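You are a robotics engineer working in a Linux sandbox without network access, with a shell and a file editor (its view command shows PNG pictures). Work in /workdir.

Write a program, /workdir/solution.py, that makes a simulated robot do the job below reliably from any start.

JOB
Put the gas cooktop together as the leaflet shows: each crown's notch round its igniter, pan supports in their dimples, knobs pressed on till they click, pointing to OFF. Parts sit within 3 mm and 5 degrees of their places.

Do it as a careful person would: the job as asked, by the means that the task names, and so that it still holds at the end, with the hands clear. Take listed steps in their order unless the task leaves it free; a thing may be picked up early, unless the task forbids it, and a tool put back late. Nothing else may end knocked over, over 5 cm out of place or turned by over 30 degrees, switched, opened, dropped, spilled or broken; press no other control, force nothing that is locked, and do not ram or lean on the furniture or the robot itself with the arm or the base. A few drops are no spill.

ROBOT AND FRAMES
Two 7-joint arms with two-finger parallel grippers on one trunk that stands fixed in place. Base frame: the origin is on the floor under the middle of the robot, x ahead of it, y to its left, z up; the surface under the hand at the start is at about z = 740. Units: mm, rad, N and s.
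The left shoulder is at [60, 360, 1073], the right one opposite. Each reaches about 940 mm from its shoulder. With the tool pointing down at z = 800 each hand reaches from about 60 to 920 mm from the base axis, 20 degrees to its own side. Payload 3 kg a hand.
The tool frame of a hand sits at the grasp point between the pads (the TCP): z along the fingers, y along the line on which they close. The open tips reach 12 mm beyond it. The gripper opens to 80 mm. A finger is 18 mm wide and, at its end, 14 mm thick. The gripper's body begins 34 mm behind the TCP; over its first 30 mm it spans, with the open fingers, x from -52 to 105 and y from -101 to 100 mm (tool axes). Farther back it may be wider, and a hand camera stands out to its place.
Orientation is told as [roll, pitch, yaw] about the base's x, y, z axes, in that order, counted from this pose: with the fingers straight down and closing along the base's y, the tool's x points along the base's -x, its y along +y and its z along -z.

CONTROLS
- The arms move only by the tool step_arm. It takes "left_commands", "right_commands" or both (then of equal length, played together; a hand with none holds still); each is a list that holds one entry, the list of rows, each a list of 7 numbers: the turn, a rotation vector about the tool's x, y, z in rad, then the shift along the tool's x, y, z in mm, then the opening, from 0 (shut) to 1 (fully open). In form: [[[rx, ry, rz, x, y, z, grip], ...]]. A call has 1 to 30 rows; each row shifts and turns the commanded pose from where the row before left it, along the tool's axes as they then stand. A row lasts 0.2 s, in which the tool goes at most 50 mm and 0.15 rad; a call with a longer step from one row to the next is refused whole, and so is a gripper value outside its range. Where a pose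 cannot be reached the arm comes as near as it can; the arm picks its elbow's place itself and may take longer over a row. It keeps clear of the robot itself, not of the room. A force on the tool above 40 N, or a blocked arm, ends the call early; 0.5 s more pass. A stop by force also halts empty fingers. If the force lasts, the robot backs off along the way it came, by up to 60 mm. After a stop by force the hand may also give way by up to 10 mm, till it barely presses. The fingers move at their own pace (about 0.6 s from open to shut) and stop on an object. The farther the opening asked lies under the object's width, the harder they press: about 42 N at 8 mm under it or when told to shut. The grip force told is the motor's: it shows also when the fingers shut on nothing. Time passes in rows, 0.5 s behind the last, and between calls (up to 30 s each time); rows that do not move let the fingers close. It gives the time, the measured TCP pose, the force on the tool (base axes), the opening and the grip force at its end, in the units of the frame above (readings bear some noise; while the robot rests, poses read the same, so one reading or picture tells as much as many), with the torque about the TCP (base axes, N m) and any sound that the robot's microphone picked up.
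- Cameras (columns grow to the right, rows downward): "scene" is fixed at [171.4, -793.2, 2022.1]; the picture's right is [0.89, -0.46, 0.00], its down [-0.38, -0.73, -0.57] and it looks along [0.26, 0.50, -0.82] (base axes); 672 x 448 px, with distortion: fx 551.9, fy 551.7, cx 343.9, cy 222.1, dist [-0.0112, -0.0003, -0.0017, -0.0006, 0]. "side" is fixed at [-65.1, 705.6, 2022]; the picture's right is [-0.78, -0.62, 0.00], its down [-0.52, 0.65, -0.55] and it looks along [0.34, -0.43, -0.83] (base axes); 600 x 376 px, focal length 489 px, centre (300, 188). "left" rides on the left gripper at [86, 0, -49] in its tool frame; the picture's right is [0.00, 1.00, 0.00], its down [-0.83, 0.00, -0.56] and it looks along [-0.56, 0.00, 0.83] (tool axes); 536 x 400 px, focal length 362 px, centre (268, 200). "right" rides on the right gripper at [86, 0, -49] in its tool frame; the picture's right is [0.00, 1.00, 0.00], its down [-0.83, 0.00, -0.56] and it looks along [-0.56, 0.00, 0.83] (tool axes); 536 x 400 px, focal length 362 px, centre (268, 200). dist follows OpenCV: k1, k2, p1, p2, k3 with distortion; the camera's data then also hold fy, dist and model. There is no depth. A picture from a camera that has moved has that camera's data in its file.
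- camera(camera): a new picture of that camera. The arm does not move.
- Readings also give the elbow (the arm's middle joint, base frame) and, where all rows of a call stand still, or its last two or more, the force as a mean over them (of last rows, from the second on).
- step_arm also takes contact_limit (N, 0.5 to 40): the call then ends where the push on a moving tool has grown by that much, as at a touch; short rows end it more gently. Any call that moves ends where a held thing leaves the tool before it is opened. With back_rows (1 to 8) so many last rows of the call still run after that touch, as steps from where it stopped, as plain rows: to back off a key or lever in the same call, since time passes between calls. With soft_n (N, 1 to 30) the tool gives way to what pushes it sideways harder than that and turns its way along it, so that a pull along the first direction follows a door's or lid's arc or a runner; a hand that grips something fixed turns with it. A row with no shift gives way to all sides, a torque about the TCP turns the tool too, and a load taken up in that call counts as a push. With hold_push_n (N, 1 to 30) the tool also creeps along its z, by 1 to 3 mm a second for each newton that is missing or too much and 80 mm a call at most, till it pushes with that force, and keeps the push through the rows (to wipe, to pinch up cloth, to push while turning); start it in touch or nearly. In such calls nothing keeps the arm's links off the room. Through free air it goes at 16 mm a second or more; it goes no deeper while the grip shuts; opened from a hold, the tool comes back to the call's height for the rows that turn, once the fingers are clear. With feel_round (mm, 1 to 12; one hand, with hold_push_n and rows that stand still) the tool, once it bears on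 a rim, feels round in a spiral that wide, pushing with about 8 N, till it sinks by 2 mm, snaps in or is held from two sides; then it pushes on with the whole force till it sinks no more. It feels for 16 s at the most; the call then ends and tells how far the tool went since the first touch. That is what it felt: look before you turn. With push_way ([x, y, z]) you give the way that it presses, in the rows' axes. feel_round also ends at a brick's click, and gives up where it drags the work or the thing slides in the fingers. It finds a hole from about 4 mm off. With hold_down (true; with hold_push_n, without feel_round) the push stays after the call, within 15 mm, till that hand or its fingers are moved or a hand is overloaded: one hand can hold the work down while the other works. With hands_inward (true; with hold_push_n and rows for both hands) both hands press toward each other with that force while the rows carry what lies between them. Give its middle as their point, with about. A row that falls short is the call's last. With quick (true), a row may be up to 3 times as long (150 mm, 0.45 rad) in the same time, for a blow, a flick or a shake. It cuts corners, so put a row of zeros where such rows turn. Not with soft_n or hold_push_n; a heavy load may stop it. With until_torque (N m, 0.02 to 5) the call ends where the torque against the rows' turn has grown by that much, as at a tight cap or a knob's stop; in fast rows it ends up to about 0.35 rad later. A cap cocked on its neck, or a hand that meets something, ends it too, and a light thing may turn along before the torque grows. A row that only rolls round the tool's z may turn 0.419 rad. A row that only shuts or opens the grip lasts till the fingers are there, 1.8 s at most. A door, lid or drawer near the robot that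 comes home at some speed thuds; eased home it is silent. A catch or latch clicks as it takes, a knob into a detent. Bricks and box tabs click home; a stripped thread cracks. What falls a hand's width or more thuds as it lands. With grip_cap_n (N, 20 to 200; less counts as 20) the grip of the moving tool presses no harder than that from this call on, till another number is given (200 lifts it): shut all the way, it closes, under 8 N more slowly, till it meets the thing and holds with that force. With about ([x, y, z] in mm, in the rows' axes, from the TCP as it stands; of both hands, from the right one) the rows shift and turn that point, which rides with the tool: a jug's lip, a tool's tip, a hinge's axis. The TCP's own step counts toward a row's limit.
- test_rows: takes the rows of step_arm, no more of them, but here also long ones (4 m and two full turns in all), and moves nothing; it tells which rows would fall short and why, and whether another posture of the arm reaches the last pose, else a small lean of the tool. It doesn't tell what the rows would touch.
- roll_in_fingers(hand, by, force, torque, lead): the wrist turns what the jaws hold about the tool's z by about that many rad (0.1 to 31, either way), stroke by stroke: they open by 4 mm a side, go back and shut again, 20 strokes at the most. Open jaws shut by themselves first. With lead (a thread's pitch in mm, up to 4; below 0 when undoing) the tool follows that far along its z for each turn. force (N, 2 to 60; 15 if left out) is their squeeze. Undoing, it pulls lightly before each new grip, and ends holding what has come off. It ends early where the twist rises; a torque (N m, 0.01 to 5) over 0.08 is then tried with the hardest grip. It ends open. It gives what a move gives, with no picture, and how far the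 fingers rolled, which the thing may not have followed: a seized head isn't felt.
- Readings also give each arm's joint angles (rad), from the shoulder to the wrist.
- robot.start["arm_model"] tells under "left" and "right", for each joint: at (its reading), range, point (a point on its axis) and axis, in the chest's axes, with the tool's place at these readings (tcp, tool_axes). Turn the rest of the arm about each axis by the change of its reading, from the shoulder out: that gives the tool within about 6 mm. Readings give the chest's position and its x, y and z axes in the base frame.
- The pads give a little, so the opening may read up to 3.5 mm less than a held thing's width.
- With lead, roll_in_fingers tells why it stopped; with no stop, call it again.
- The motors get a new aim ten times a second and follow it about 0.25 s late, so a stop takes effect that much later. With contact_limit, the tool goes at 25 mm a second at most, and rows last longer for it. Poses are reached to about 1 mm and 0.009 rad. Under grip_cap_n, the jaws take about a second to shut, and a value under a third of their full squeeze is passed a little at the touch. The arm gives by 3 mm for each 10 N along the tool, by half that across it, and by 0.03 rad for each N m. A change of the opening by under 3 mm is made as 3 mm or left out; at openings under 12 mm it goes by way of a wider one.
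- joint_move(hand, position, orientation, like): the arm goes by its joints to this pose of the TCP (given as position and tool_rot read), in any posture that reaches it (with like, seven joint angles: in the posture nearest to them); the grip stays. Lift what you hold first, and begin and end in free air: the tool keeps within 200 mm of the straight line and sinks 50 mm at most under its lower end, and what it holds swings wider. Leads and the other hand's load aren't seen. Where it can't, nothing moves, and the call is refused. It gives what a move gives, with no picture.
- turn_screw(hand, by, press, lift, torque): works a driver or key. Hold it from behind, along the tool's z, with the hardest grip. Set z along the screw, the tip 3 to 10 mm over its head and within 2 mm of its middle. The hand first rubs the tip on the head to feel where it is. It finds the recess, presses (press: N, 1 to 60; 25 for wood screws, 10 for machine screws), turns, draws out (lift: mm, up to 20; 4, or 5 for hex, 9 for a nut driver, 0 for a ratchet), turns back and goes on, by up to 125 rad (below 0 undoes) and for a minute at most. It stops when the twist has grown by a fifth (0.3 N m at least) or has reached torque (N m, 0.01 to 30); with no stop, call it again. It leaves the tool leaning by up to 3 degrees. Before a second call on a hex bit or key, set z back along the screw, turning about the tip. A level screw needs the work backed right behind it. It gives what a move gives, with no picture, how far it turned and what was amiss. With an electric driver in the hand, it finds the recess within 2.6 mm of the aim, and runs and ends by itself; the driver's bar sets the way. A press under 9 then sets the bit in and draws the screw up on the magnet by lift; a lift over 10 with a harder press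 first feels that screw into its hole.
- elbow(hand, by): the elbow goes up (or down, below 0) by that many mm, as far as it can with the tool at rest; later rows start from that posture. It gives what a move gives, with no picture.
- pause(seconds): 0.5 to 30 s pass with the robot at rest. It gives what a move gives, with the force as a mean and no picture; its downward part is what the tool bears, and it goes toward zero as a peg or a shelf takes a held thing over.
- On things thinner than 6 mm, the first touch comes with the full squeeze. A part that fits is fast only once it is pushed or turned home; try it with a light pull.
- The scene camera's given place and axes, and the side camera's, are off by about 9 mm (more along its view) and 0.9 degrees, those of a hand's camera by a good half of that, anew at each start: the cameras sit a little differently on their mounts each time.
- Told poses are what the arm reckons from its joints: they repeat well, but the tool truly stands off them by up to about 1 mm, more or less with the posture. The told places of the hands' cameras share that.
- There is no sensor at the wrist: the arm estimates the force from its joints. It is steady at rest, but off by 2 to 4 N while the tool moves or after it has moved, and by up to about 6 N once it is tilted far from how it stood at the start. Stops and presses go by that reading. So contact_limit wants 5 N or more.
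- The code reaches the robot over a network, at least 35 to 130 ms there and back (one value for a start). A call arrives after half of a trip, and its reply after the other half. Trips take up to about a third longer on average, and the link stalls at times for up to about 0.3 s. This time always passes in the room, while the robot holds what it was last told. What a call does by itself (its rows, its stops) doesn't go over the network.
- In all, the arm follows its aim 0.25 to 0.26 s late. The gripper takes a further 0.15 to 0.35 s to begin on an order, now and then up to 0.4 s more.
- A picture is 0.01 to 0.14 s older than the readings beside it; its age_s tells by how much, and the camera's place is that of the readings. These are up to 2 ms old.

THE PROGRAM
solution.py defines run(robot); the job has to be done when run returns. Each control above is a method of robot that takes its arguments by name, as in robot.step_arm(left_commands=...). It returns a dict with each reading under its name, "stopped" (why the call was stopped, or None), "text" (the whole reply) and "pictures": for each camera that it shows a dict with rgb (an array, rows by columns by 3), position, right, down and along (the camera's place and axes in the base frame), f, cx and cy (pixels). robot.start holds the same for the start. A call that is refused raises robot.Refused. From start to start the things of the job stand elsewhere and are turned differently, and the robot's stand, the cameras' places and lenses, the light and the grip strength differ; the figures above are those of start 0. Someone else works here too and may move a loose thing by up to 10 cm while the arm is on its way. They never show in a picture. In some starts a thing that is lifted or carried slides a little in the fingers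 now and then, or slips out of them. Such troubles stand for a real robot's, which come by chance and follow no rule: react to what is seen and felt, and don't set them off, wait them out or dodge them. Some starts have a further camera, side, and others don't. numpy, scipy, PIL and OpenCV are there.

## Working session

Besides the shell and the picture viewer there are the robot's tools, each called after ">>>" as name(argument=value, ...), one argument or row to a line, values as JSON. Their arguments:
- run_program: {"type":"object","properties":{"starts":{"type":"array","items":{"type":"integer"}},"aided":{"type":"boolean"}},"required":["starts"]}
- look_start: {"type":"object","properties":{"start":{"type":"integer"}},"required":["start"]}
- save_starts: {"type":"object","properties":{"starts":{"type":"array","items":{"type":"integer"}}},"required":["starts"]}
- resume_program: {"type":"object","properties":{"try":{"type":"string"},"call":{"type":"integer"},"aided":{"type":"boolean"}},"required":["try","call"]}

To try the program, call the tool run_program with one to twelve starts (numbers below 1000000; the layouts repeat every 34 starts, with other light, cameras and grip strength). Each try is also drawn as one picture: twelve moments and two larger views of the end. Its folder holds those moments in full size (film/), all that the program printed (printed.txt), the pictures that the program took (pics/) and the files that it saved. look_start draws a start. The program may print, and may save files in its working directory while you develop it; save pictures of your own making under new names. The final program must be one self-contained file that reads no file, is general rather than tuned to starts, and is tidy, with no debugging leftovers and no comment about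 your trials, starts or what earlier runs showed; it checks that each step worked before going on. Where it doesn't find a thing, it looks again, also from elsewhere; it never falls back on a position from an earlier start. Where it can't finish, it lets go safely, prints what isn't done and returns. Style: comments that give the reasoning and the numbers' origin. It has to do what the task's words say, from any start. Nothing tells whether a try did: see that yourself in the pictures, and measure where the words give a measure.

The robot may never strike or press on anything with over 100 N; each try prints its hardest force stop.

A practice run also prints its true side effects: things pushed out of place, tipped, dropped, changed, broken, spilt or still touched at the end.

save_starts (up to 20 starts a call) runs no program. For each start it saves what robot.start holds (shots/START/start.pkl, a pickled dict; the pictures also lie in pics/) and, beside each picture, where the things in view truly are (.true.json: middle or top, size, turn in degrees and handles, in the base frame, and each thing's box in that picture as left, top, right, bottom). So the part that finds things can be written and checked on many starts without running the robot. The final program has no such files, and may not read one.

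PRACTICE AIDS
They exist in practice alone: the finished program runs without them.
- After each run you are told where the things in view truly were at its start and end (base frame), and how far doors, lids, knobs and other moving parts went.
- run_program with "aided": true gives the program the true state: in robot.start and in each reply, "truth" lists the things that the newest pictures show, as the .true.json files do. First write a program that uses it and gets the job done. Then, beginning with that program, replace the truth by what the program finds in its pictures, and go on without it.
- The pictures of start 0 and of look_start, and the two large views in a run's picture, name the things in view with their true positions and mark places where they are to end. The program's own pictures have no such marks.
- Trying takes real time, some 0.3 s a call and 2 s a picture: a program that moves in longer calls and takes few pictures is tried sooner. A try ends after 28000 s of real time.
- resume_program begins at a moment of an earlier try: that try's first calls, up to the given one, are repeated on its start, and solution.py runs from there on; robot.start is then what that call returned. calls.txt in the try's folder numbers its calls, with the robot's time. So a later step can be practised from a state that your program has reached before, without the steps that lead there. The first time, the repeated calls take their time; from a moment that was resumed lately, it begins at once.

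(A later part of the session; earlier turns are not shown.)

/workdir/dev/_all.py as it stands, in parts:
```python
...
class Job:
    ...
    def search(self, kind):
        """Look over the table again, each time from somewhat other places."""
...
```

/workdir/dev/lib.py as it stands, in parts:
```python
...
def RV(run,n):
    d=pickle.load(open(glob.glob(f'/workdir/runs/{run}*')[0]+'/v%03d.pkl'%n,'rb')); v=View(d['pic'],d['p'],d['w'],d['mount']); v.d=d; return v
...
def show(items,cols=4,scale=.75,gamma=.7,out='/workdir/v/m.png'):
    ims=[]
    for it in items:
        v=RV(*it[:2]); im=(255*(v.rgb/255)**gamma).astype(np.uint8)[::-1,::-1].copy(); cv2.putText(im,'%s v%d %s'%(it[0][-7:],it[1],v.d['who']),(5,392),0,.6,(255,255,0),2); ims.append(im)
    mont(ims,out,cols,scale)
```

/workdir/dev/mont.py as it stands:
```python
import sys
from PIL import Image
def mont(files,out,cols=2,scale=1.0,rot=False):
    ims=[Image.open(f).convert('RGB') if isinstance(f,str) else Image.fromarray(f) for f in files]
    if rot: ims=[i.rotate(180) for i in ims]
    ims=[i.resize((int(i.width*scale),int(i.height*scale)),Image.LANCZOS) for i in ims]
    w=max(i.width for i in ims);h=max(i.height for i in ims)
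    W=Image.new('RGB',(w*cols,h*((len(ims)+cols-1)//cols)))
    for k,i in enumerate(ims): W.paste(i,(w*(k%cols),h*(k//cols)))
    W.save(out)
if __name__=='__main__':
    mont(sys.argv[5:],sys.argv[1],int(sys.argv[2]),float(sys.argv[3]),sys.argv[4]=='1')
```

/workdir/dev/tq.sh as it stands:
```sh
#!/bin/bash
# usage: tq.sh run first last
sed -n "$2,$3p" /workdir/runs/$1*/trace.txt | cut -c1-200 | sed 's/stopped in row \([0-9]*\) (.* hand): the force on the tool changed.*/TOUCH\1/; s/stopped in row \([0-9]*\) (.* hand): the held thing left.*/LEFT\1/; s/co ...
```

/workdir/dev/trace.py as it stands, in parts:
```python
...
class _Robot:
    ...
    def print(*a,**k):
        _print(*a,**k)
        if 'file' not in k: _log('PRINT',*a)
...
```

```bash
cd /workdir && python - <<'E'
import sys; sys.path.insert(0,'dev')
from lib import *
for n in range(19,31):
    v=RV('018_start48',n); print(n,v.d['who'],[(t['centre'],t['yaw'],t['tilt'],t['foot_top_z']) for t in v.d['truth'] if 'large burner crown' in t['name']])
show([('018_start48',n) for n in (23,24,25,26,27,28,29,30)])
for n in range(50,60):
    v=RV('018_start44',n); print(n,v.d['who'],[(t['centre'],t['yaw'],t['tilt'],t['foot_top_z']) for t in v.d['truth'] if 'seal' in t['name']])
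E
dev/tq.sh 018_start44 255 300
```

```text
19 close_on [([732.0, 377.0, 751.0], 48.0, 0, [740.0, 762.0])]
20 look_from [([732.0, 380.0, 751.0], 48.0, 0, [740.0, 762.0])]
21 look_from [([732.0, 380.0, 751.0], 48.0, 0, [740.0, 762.0])]
22 look_from [([732.0, 380.0, 751.0], 48.0, 0, [740.0, 762.0])]
23 watch [([732.0, 380.0, 751.0], 48.0, 0, [740.0, 762.0])]
24 close_on [([792.0, 359.0, 751.0], 48.0, 0, [740.0, 762.0])]
25 watch [([792.0, 359.0, 751.0], 48.0, 0, [740.0, 762.0])]
26 watch [([792.0, 359.0, 751.0], 48.0, 0, [740.0, 762.0])]
27 watch [([792.0, 359.0, 751.0], 48.0, 0, [740.0, 762.0])]
28 close_on [([792.0, 359.0, 751.0], 48.0, 0, [740.0, 762.0])]
29 line_up [([554.0, 206.0, 828.0], -87.0, 0, [817.0, 839.0])]
30 set_aside [([683.0, 467.0, 770.0], -118.0, 1, [759.0, 782.0])]
50 watch [([651.0, -27.0, 744.0], -108.0, 0, [740.0, 749.0]), ([510.0, -128.0, 794.0], -104.0, 0, [790.0, 799.0])]
51 look_from []
52 watch []
53 close_on []
54 line_up [([400.0, -128.0, 832.0], 124.0, 180, [827.0, 837.0]), ([510.0, -128.0, 794.0], -104.0, 0, [790.0, 799.0])]
55 inspect [([400.0, -128.0, 795.0], 124.0, 180, [790.0, 799.0]), ([510.0, -128.0, 794.0], -104.0, 0, [790.0, 799.0])]
56 watch [([400.0, -128.0, 795.0], 124.0, 180, [790.0, 799.0]), ([510.0, -128.0, 794.0], -104.0, 0, [790.0, 799.0])]
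57 close_on [([400.0, -128.0, 795.0], 124.0, 180, [790.0, 799.0]), ([510.0, -128.0, 794.0], -104.0, 0, [790.0, 799.0])]
58 line_up [([400.0, -128.0, 795.0], 124.0, 180, [790.0, 799.0]), ([510.0, -128.0, 794.0], -104.0, 0, [790.0, 799.0])]
59 line_up [([400.0, -128.0, 795.0], 124.0, 180, [790.0, 799.0]), ([510.0, -128.0, 794.0], -104.0, 0, [790.0, 799.0])]
 277 CHOOSE near seal right c21.7 [651.4,-27.5,755.1] [5,-8,0] STAGE
 281 #198 take r 16 [651,-27.9,825] [-0.1,7.9,5.2] f [1.7,0.6,-1] w 38.1 
 282 #199 take r 2 [651,-27.9,825.3] [-0.1,7.9,5.2] f [1.7,0.6,-0.9] w 38.1 
 282 LOOK v050 watch
 282 fit refit m0.74 n65 d [0.4,0.4,0] rpy[0,0,0] -> [651.2,-27.1,740] 0
 282 CHOOSE near seal right c20.1 [651.7,-27.1,755.1] [0,-8,0] STAGE
 284 #201 close_on r 3 [652.5,-26.7,825.2] [-0.1,7.8,-0.3] f [0.4,-0.1,-0.3] w 38.1 
 288 #202 close_on r 17 {'cl': 8} [651.4,-26.6,755.1] [0.4,8,0.4] f [0.4,0.1,-0.7] w 38.1 
 289 #203 close_on r 3 {'cl': 8} [651.5,-26.7,755.3] [-0.2,8,-0.2] f [0.7,0.8,0.3] w 38.1 
 291 #204 close_on r 2 [651.5,-26.7,755.3] [-0.2,8,-0.2] f [0.6,0.9,0.5] w 21.1 
 296 #206 set_aside r 21 [456.6,-284.9,824.6] [0.2,7.8,56.5] f [1.1,0.4,-0.9] w 0 LEFT16
 296 PRINT near seal: the right arm was stopped: LEFT16
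 297 #207 let_go r 2 [456.5,-284.7,824.6] [0.2,7.9,56.5] f [0.4,0.4,-0.3] w 38.1 
 299 #208 let_go r 6 [456.5,-285.4,879.7] [0.2,7.9,56.4] f [1.5,0.3,-1.8] w 38.1 
 302 #210 look_from r 10 [412.7,-99.9,1185.6] [0,29,0] f [2.3,-1,-0.4] w 38.1 
 302 LOOK v051 look_from
 302 CHOOSE near seal right c5.3 [484.4,-250.6,754] [80,0,0] direct
 306 #213 take r 16 [484.8,-249.8,823.1] [0.2,0.3,80] f [0.6,-0.3,-0.2] w 38.1 
 307 #214 take r 2 [484.8,-249.7,823.1] [0.2,0.2,80.1] f [0.6,-0.3,-0.2] w 38.1 
 307 LOOK v052 watch
 307 fit refit m1.00 n68 d [0.2,1.8,0] rpy[0,0,0] -> [484.6,-248.8,740] 0
 307 CHOOSE near seal right c3.3 [484.6,-248.8,754] [80,0,0] direct
 308 #216 close_on r 3 [483.6,-249.1,823.2] [0.3,-0.2,80] f [1.2,0.7,-0.5] w 38.1 
 312 #217 close_on r 16 {'cl': 8} [485.6,-249.1,754.9] [-0.2,-0.3,80.1] f [0.5,1,-1.1] w 38.1 
 312 LOOK v053 close_on
 312 fit refit m0.73 n99 d [0,0.2,0] rpy[0,0,0] -> [484.6,-248.5,740] 0
 313 #219 close_on r 3 {'cl': 8} [484.4,-248.2,753.8] [-0.3,0.2,80.1] f [1.8,0.3,-0.9] w 38.1 
 314 #220 close_on r 2 [484.4,-248.3,753.8] [-0.3,0.2,80.1] f [1.8,0.3,-0.9] w 21.1 
 317 #222 line_up r 11 [400.9,-127.4,841.3] [0.2,0.2,60.1] f [1.8,-1.1,-0.4] w 21.1 
 317 LOOK v054 line_up
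 317 fit check_hold m0.93 n40 d [-0.4,-0.3,0.2] rpy[0.2,-0.1,0] -> [400.3,-127.8,827.7] -20
 317 hold [0.6,0.2,13.6] part [400.3,-127.8,827.7] rpy[0.2,0.2,-20] [([400,-128,832],124,180,[827,837])]
 317 fit plate_in m0.79 n181 d [0,-0.5,-0.1] rpy[0,0,-0.1] -> [455.3,14.9,789.9] -0.1
 318 #224 line_up r 3 [400.9,-127.8,834.1] [-0.1,0.7,60.1] f [0.7,-0.1,0.4] w 21.1 
 320 #225 put_home r 16 {'cl': 6} [400.6,-127.4,822.7] [-0.1,0.7,60.1] f [0.6,-0.6,0.7] w 22.8 TOUCH7
 327 #226 put_home r 10 {'hold_push_n': 6,'feel_round': 4} [400.5,-126.6,803.6] [0,0.6,60.1] f [1.8,0.8,-0.8] w 23.1 stopped in row 10 (right hand): it sank and bears again,or is held fro
 329 #227 put_home r 10 {'cl': 14} [400.5,-126.6,803.6] [0,0.6,60.1] f [1.2,0.7,-0.2] w 23.1 TOUCH5
 330 #228 let_go r 2 [400.5,-126.6,803.6] [0,0.6,60.1] f [1,1.1,-0.3] w 38.1 
 332 #229 let_go r 6 [400.7,-126.5,858.3] [0,0.6,60.1] f [0.4,0.6,-0.8] w 38.1 
 332 LOOK v055 inspect
 332 fit plate_in m0.82 n177 d [-0.1,-0.6,-0.1] rpy[0,0,-0.1] -> [455.1,14.8,789.9] 0
 332 fit inspect m0.92 n74 d [-0.5,0.2,1.2] rpy[0.3,-0.1,0] -> [399.6,-127.9,791.1] -20
 332 SEATED near seal [-0.5,0.1,1.2] rpy[0.3,0,0] [([400,-128,795],124,180,[790,799])]
 332 CHOOSE far knob right c4.7 [761.7,-268.4,763] [58,0,0] direct
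 336 #232 take r 15 [761.4,-269.7,833.2] [0.1,0.1,57.9] f [0.4,0.4,-1.2] w 38.1 
 337 #233 take r 2 [761.3,-269.7,833.3] [0.1,0.1,57.9] f [0.4,0.4,-1.1] w 50 
```

View /workdir/v/m.png

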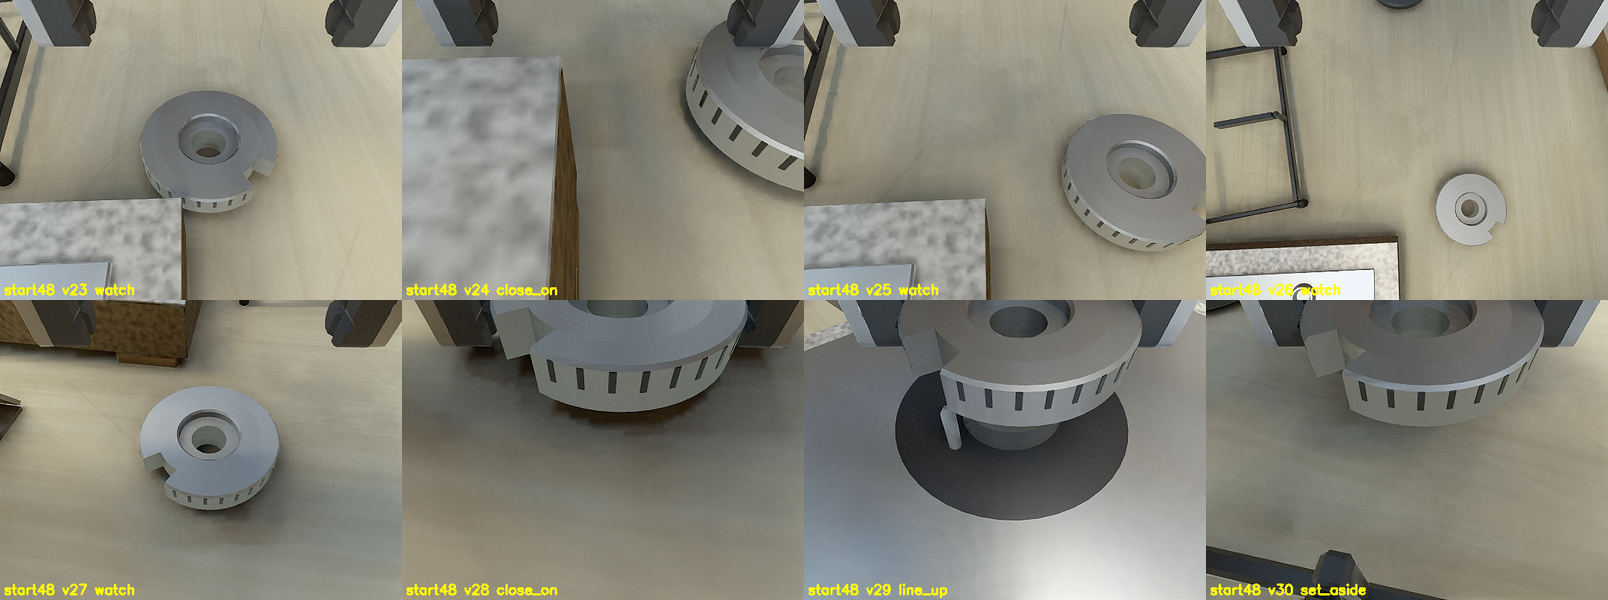

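```bash
cd /workdir
grep -n "LOOK" runs/017_start41/trace.txt | sed -n 19,30p | cut -c1-60 | tr '\n' ';'; python - <<'E'
import sys; sys.path.insert(0,'dev')
from lib import *
show([('017_start41',n) for n in (22,23,24,25)]+[('018_start44',n) for n in (52,53,48,49)])
E
```

```text
62:   78  LOOK v019 close_on;71:   88  LOOK v020 look_from;75:   93  LOOK v021 watch;78:   95  LOOK v022 watch;82:   99  LOOK v023 watch;85:  101  LOOK v024 watch;89:  104  LOOK v025 watch;92:  107  LOOK v026 watch;96:  110  LOOK v027 watch;99:  112  LOOK v028 watch;103:  116  LOOK v029 watch;106:  118  LOOK v030 watch;
```

View /workdir/v/m.png

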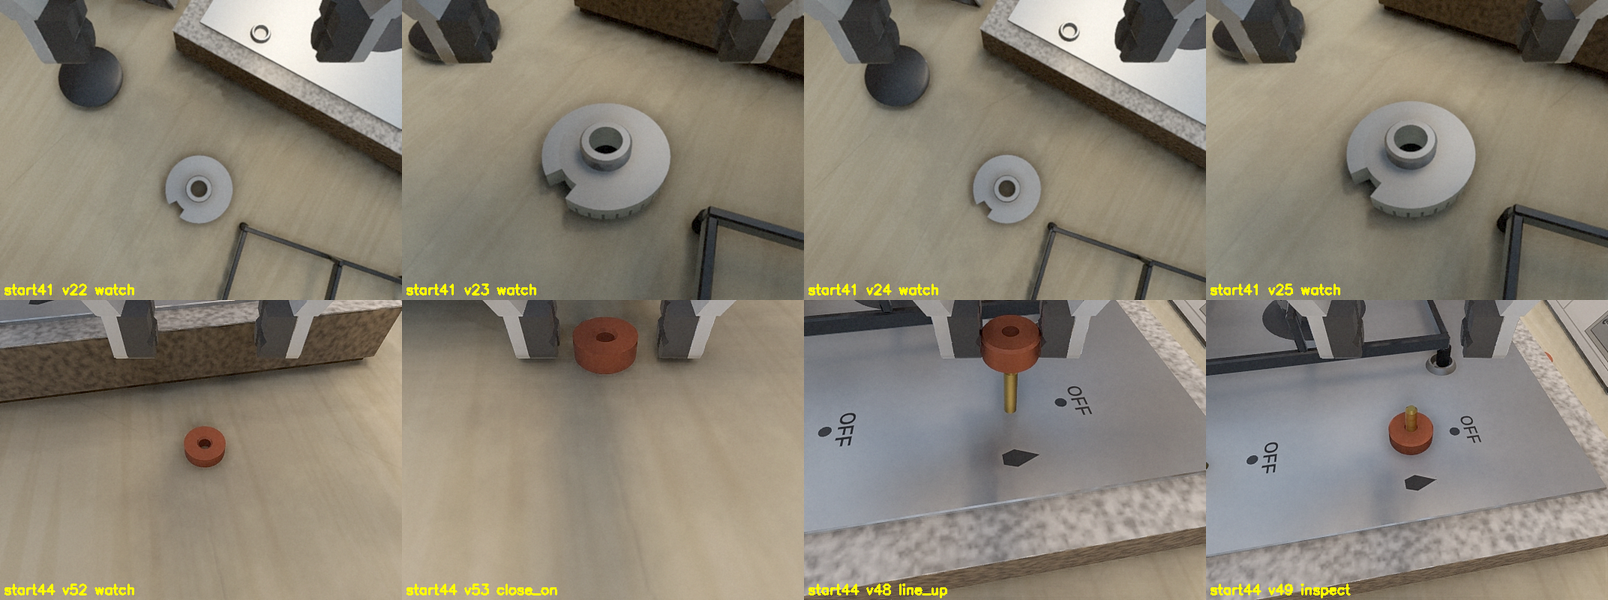

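```bash
cd /workdir && python - <<'E'
import sys; sys.path.insert(0,'dev')
from lib import *
ims=[]
for n in (46,47,48,49,52,53,54,55):
    v=RV('018_start44',n); im=(255*(v.rgb/255)**.8).astype(np.uint8)
    red=v.tones[...,1]>0.45; ys,xs=np.nonzero(red)
    m=cv2.connectedComponentsWithStats(red.astype(np.uint8)); k=1+np.argmax(m[2][1:,4]); cx,cy=m[3][k]
    c=cv2.getRectSubPix(im,(110,110),(cx,cy))[::-1,::-1]; c=cv2.resize(c,None,fx=3.6,fy=3.6,interpolation=cv2.INTER_CUBIC); cv2.putText(c,'v%d %s'%(n,v.d['who']),(5,388),0,.6,(255,255,0),2); ims.append(c)
mont(ims,'v/m.png',4,1)
E
```

```text
(no output)
```

View /workdir/v/m.png

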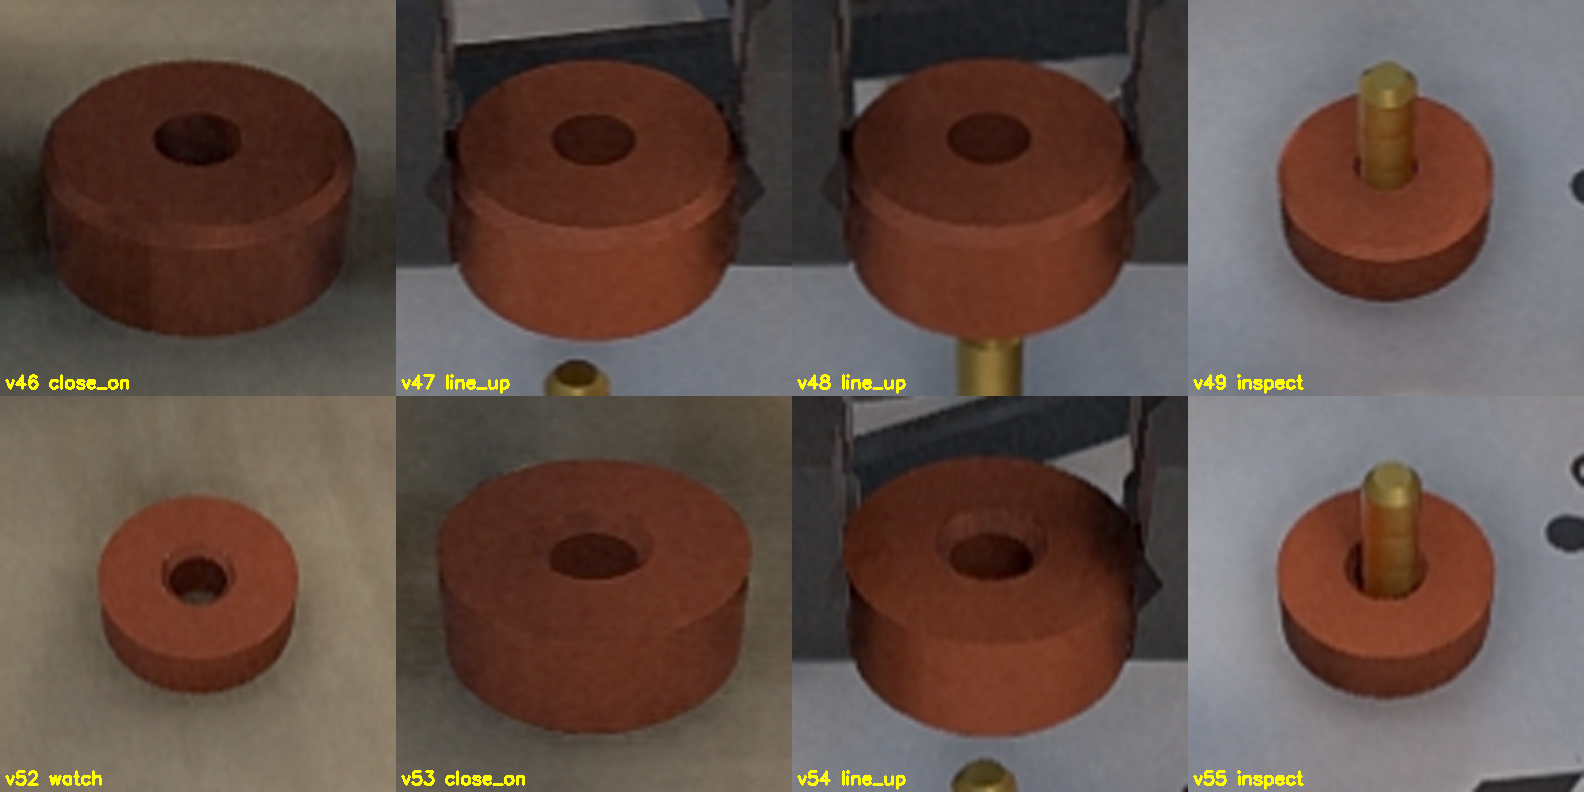

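```bash
cd /workdir
grep -h "contact_limit': 3[07]" runs/018*/trace.txt | awk '{print $7,$10,($0~/snap/)}' | sed 's/[],}]//g' | tr '\n' ';'; echo; python - <<'E'
import glob,re,numpy as np,collections
D=collections.defaultdict(list);M=collections.defaultdict(list)
for f in glob.glob('/workdir/runs/018*/trace.txt'):
    cur=None
    for l in open(f):
        if 'CHOOSE' in l: cur=next(k for k in ('crown','cap','support','seal','knob') if k in l)
        m=re.search(r'fit (\w+) m([\d.]+) n(\d+)',l)
        if m and cur: M[cur,m.group(1)].append((float(m.group(2)),int(m.group(3))))
        if 'SEATED' in l:
            a=re.findall(r'\[([-\d., ]+)\]',l); D[cur].append(eval(a[0])+eval(a[1]))
np.set_printoptions(precision=1,suppress=True,linewidth=200)
for k,v in D.items(): v=np.array(v); print(k,len(v),'min',v.min(0),'max',v.max(0))
for k,v in sorted(M.items()):
    if k[1]!='refit': v=np.array(v); print(k,len(v),np.sort(v[:,0])[:5].tolist(),'n>=',v[:,1].min())
E
grep -c feel_round runs/018*/trace.txt | cut -d: -f2 | tr '\n' ' '
```

```text
30 814.6 1;30 814.3 1;30 815.0 1;30 814.4 1;30 814.3 1;30 814.2 1;30 814.5 1;30 814.4 1;30 815.1 1;30 815.0 1;30 814.3 1;30 814.3 1;30 814.7 1;30 813.1 1;30 814.3 1;30 814.3 1;30 814.5 1;30 814.3 1;30 814.8 1;30 815.5 1;30 815.4 1;30 815.2 1;
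crown 22 min [-0.6 -0.6 -0.5 -0.2 -0.2 -0.7] max [0.5 0.6 0.4 0.3 0.5 0.7]
cap 22 min [-0.7 -0.9 -0.3 -0.1 -0.2 -0. ] max [ 1.   0.9  0.2  0.3  0.3 -0. ]
support 22 min [-1.1 -0.9 -0.7 -0.1 -0.1 -0.4] max [ 1.   0.7 -0.1  0.1  0.1  0.4]
seal 22 min [-0.7 -0.9 -1.8 -0.2 -0.4 -0. ] max [ 0.7  0.6  1.2  0.3  0.2 -0. ]
knob 22 min [-0.4 -0.3 -1.  -0.4 -0.2 -1.5] max [0.7 0.5 0.4 0.5 0.2 1.5]
('cap', 'check_hold') 38 [0.36, 0.43, 0.59, 0.59, 0.62] n>= 62.0
('cap', 'inspect') 22 [0.73, 0.74, 0.75, 0.76, 0.76] n>= 141.0
('cap', 'plate_in') 57 [0.95, 0.96, 0.96, 0.96, 0.97] n>= 119.0
('crown', 'check_hold') 34 [0.12, 0.12, 0.68, 0.68, 0.68] n>= 195.0
('crown', 'inspect') 22 [0.73, 0.77, 0.77, 0.78, 0.79] n>= 313.0
('crown', 'plate_in') 53 [0.95, 0.96, 0.97, 0.97, 0.98] n>= 121.0
('knob', 'check_hold') 37 [0.6, 0.67, 0.69, 0.71, 0.75] n>= 68.0
('knob', 'inspect') 22 [0.88, 0.9, 0.92, 0.93, 0.93] n>= 149.0
('knob', 'plate_in') 54 [0.66, 0.67, 0.71, 0.71, 0.72] n>= 47.0
('seal', 'check_hold') 36 [0.69, 0.74, 0.78, 0.78, 0.78] n>= 25.0
('seal', 'inspect') 22 [0.91, 0.91, 0.92, 0.93, 0.93] n>= 69.0
('seal', 'plate_in') 54 [0.54, 0.55, 0.64, 0.68, 0.69] n>= 102.0
('support', 'check_hold') 30 [0.72, 0.75, 0.78, 0.79, 0.81] n>= 343.0
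('support', 'inspect') 22 [0.81, 0.86, 0.89, 0.93, 0.95] n>= 727.0
('support', 'plate_in') 52 [0.95, 0.95, 0.96, 0.97, 0.97] n>= 59.0
2 1 2 1 1 1 0 2 1 2 2 2 
```

```bash
cd /workdir && python - <<'E'
import glob,re,numpy as np
for f in sorted(glob.glob('/workdir/runs/01[678]*/trace.txt')):
    for l in open(f):
        if 'CHOOSE' in l: cur=l.split('CHOOSE')[1][:22]
        if 'LOOK' in l: v=l.split()[2]
        if 'fit check_hold' in l:
            a=re.findall(r'\[([-\d., ]+)\]',l); d=np.array(eval(a[0])); r=np.array(eval(a[1])); m=float(re.search(r' m([\d.]+)',l).group(1))
            if np.linalg.norm(d)>1.9 or abs(r).max()>1.8 or m<.6: print(f[-17:-10],cur,v,m,d,r)
E
python - <<'E'
import sys; sys.path.insert(0,'/workdir/dev')
from lib import *
show([('018_start51',n) for n in (35,36,37,38)])
E
```

```text
start38  small crown right c14 v024 0.61 [ 2.5  0.  -1.1] [ 0.2 -0.3 -1.5]
start38  near knob right c10.2 v082 0.7 [-0.5 -0.1 -3.8] [ 0.  -0.1 -0.3]
start39  large crown left c2.4 v020 0.54 [-0.1 -0.1 -0. ] [0.1 0.2 0.3]
start39  near seal right c22.4 v070 0.57 [-0.3 -0.2 -0.6] [ 0.1  0.1 -0. ]
start40  small crown right c2. v024 0.54 [ 0.4  0.1 -0.2] [ 0.  -0.   0.2]
start40  pan support over the  v066 0.9 [ 2.7  0.2 -3.2] [-0.  -3.8 -0.1]
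start41  small crown right c2. v063 0.64 [-0.  -0.3 -0.3] [ 0.   0.3 -2.1]
start41  far seal right c2.3 [ v102 0.45 [-0.  -0.1 -0.1] [ 0. -0.  0.]
start41  near seal right c2.5  v109 0.44 [ 0.2 -0.1 -0.1] [-0.  0.  0.]
start42  small cap right c2.3  v034 0.59 [-0.  -0.   0.1] [ 0. -0. -0.]
start44  pan support over the  v038 0.96 [ 2.7  0.4 -3.3] [ 0.  -3.8  0.1]
start45  pan support over the  v053 0.92 [ 3.1  0.  -3.7] [ 0.  -4.4  0.2]
start46  small cap right c2.4  v033 0.78 [ 1.7  0.9 -0. ] [-0.1  0.2  0. ]
start46  pan support over the  v039 0.84 [-1.1  0.5  1.5] [ 0.  0. -0.]
start48  large crown left c3.7 v029 0.12 [ 0.8 -0.1 -0.2] [ 0.  -0.   0.4]
start48  large crown left c3.7 v030 0.12 [-1.3 -0.1  0.9] [-0.1  0.2  1.8]
start50  large cap left c2.5 [ v030 1.0 [ 1.8 -1.1  0.1] [-0.  -0.1 -0. ]
start51  large cap left c2.4 [ v032 0.43 [ 0.4 -0.3 -0.1] [-0.1 -0.4  0. ]
start51  small cap right c2.6  v037 0.36 [-1.3 -0.6  0.6] [ 0.6 -0.3 -0. ]
start53  large cap left c2.3 [ v031 0.59 [-0.  0.  0.] [ 0.  0. -0.]
```

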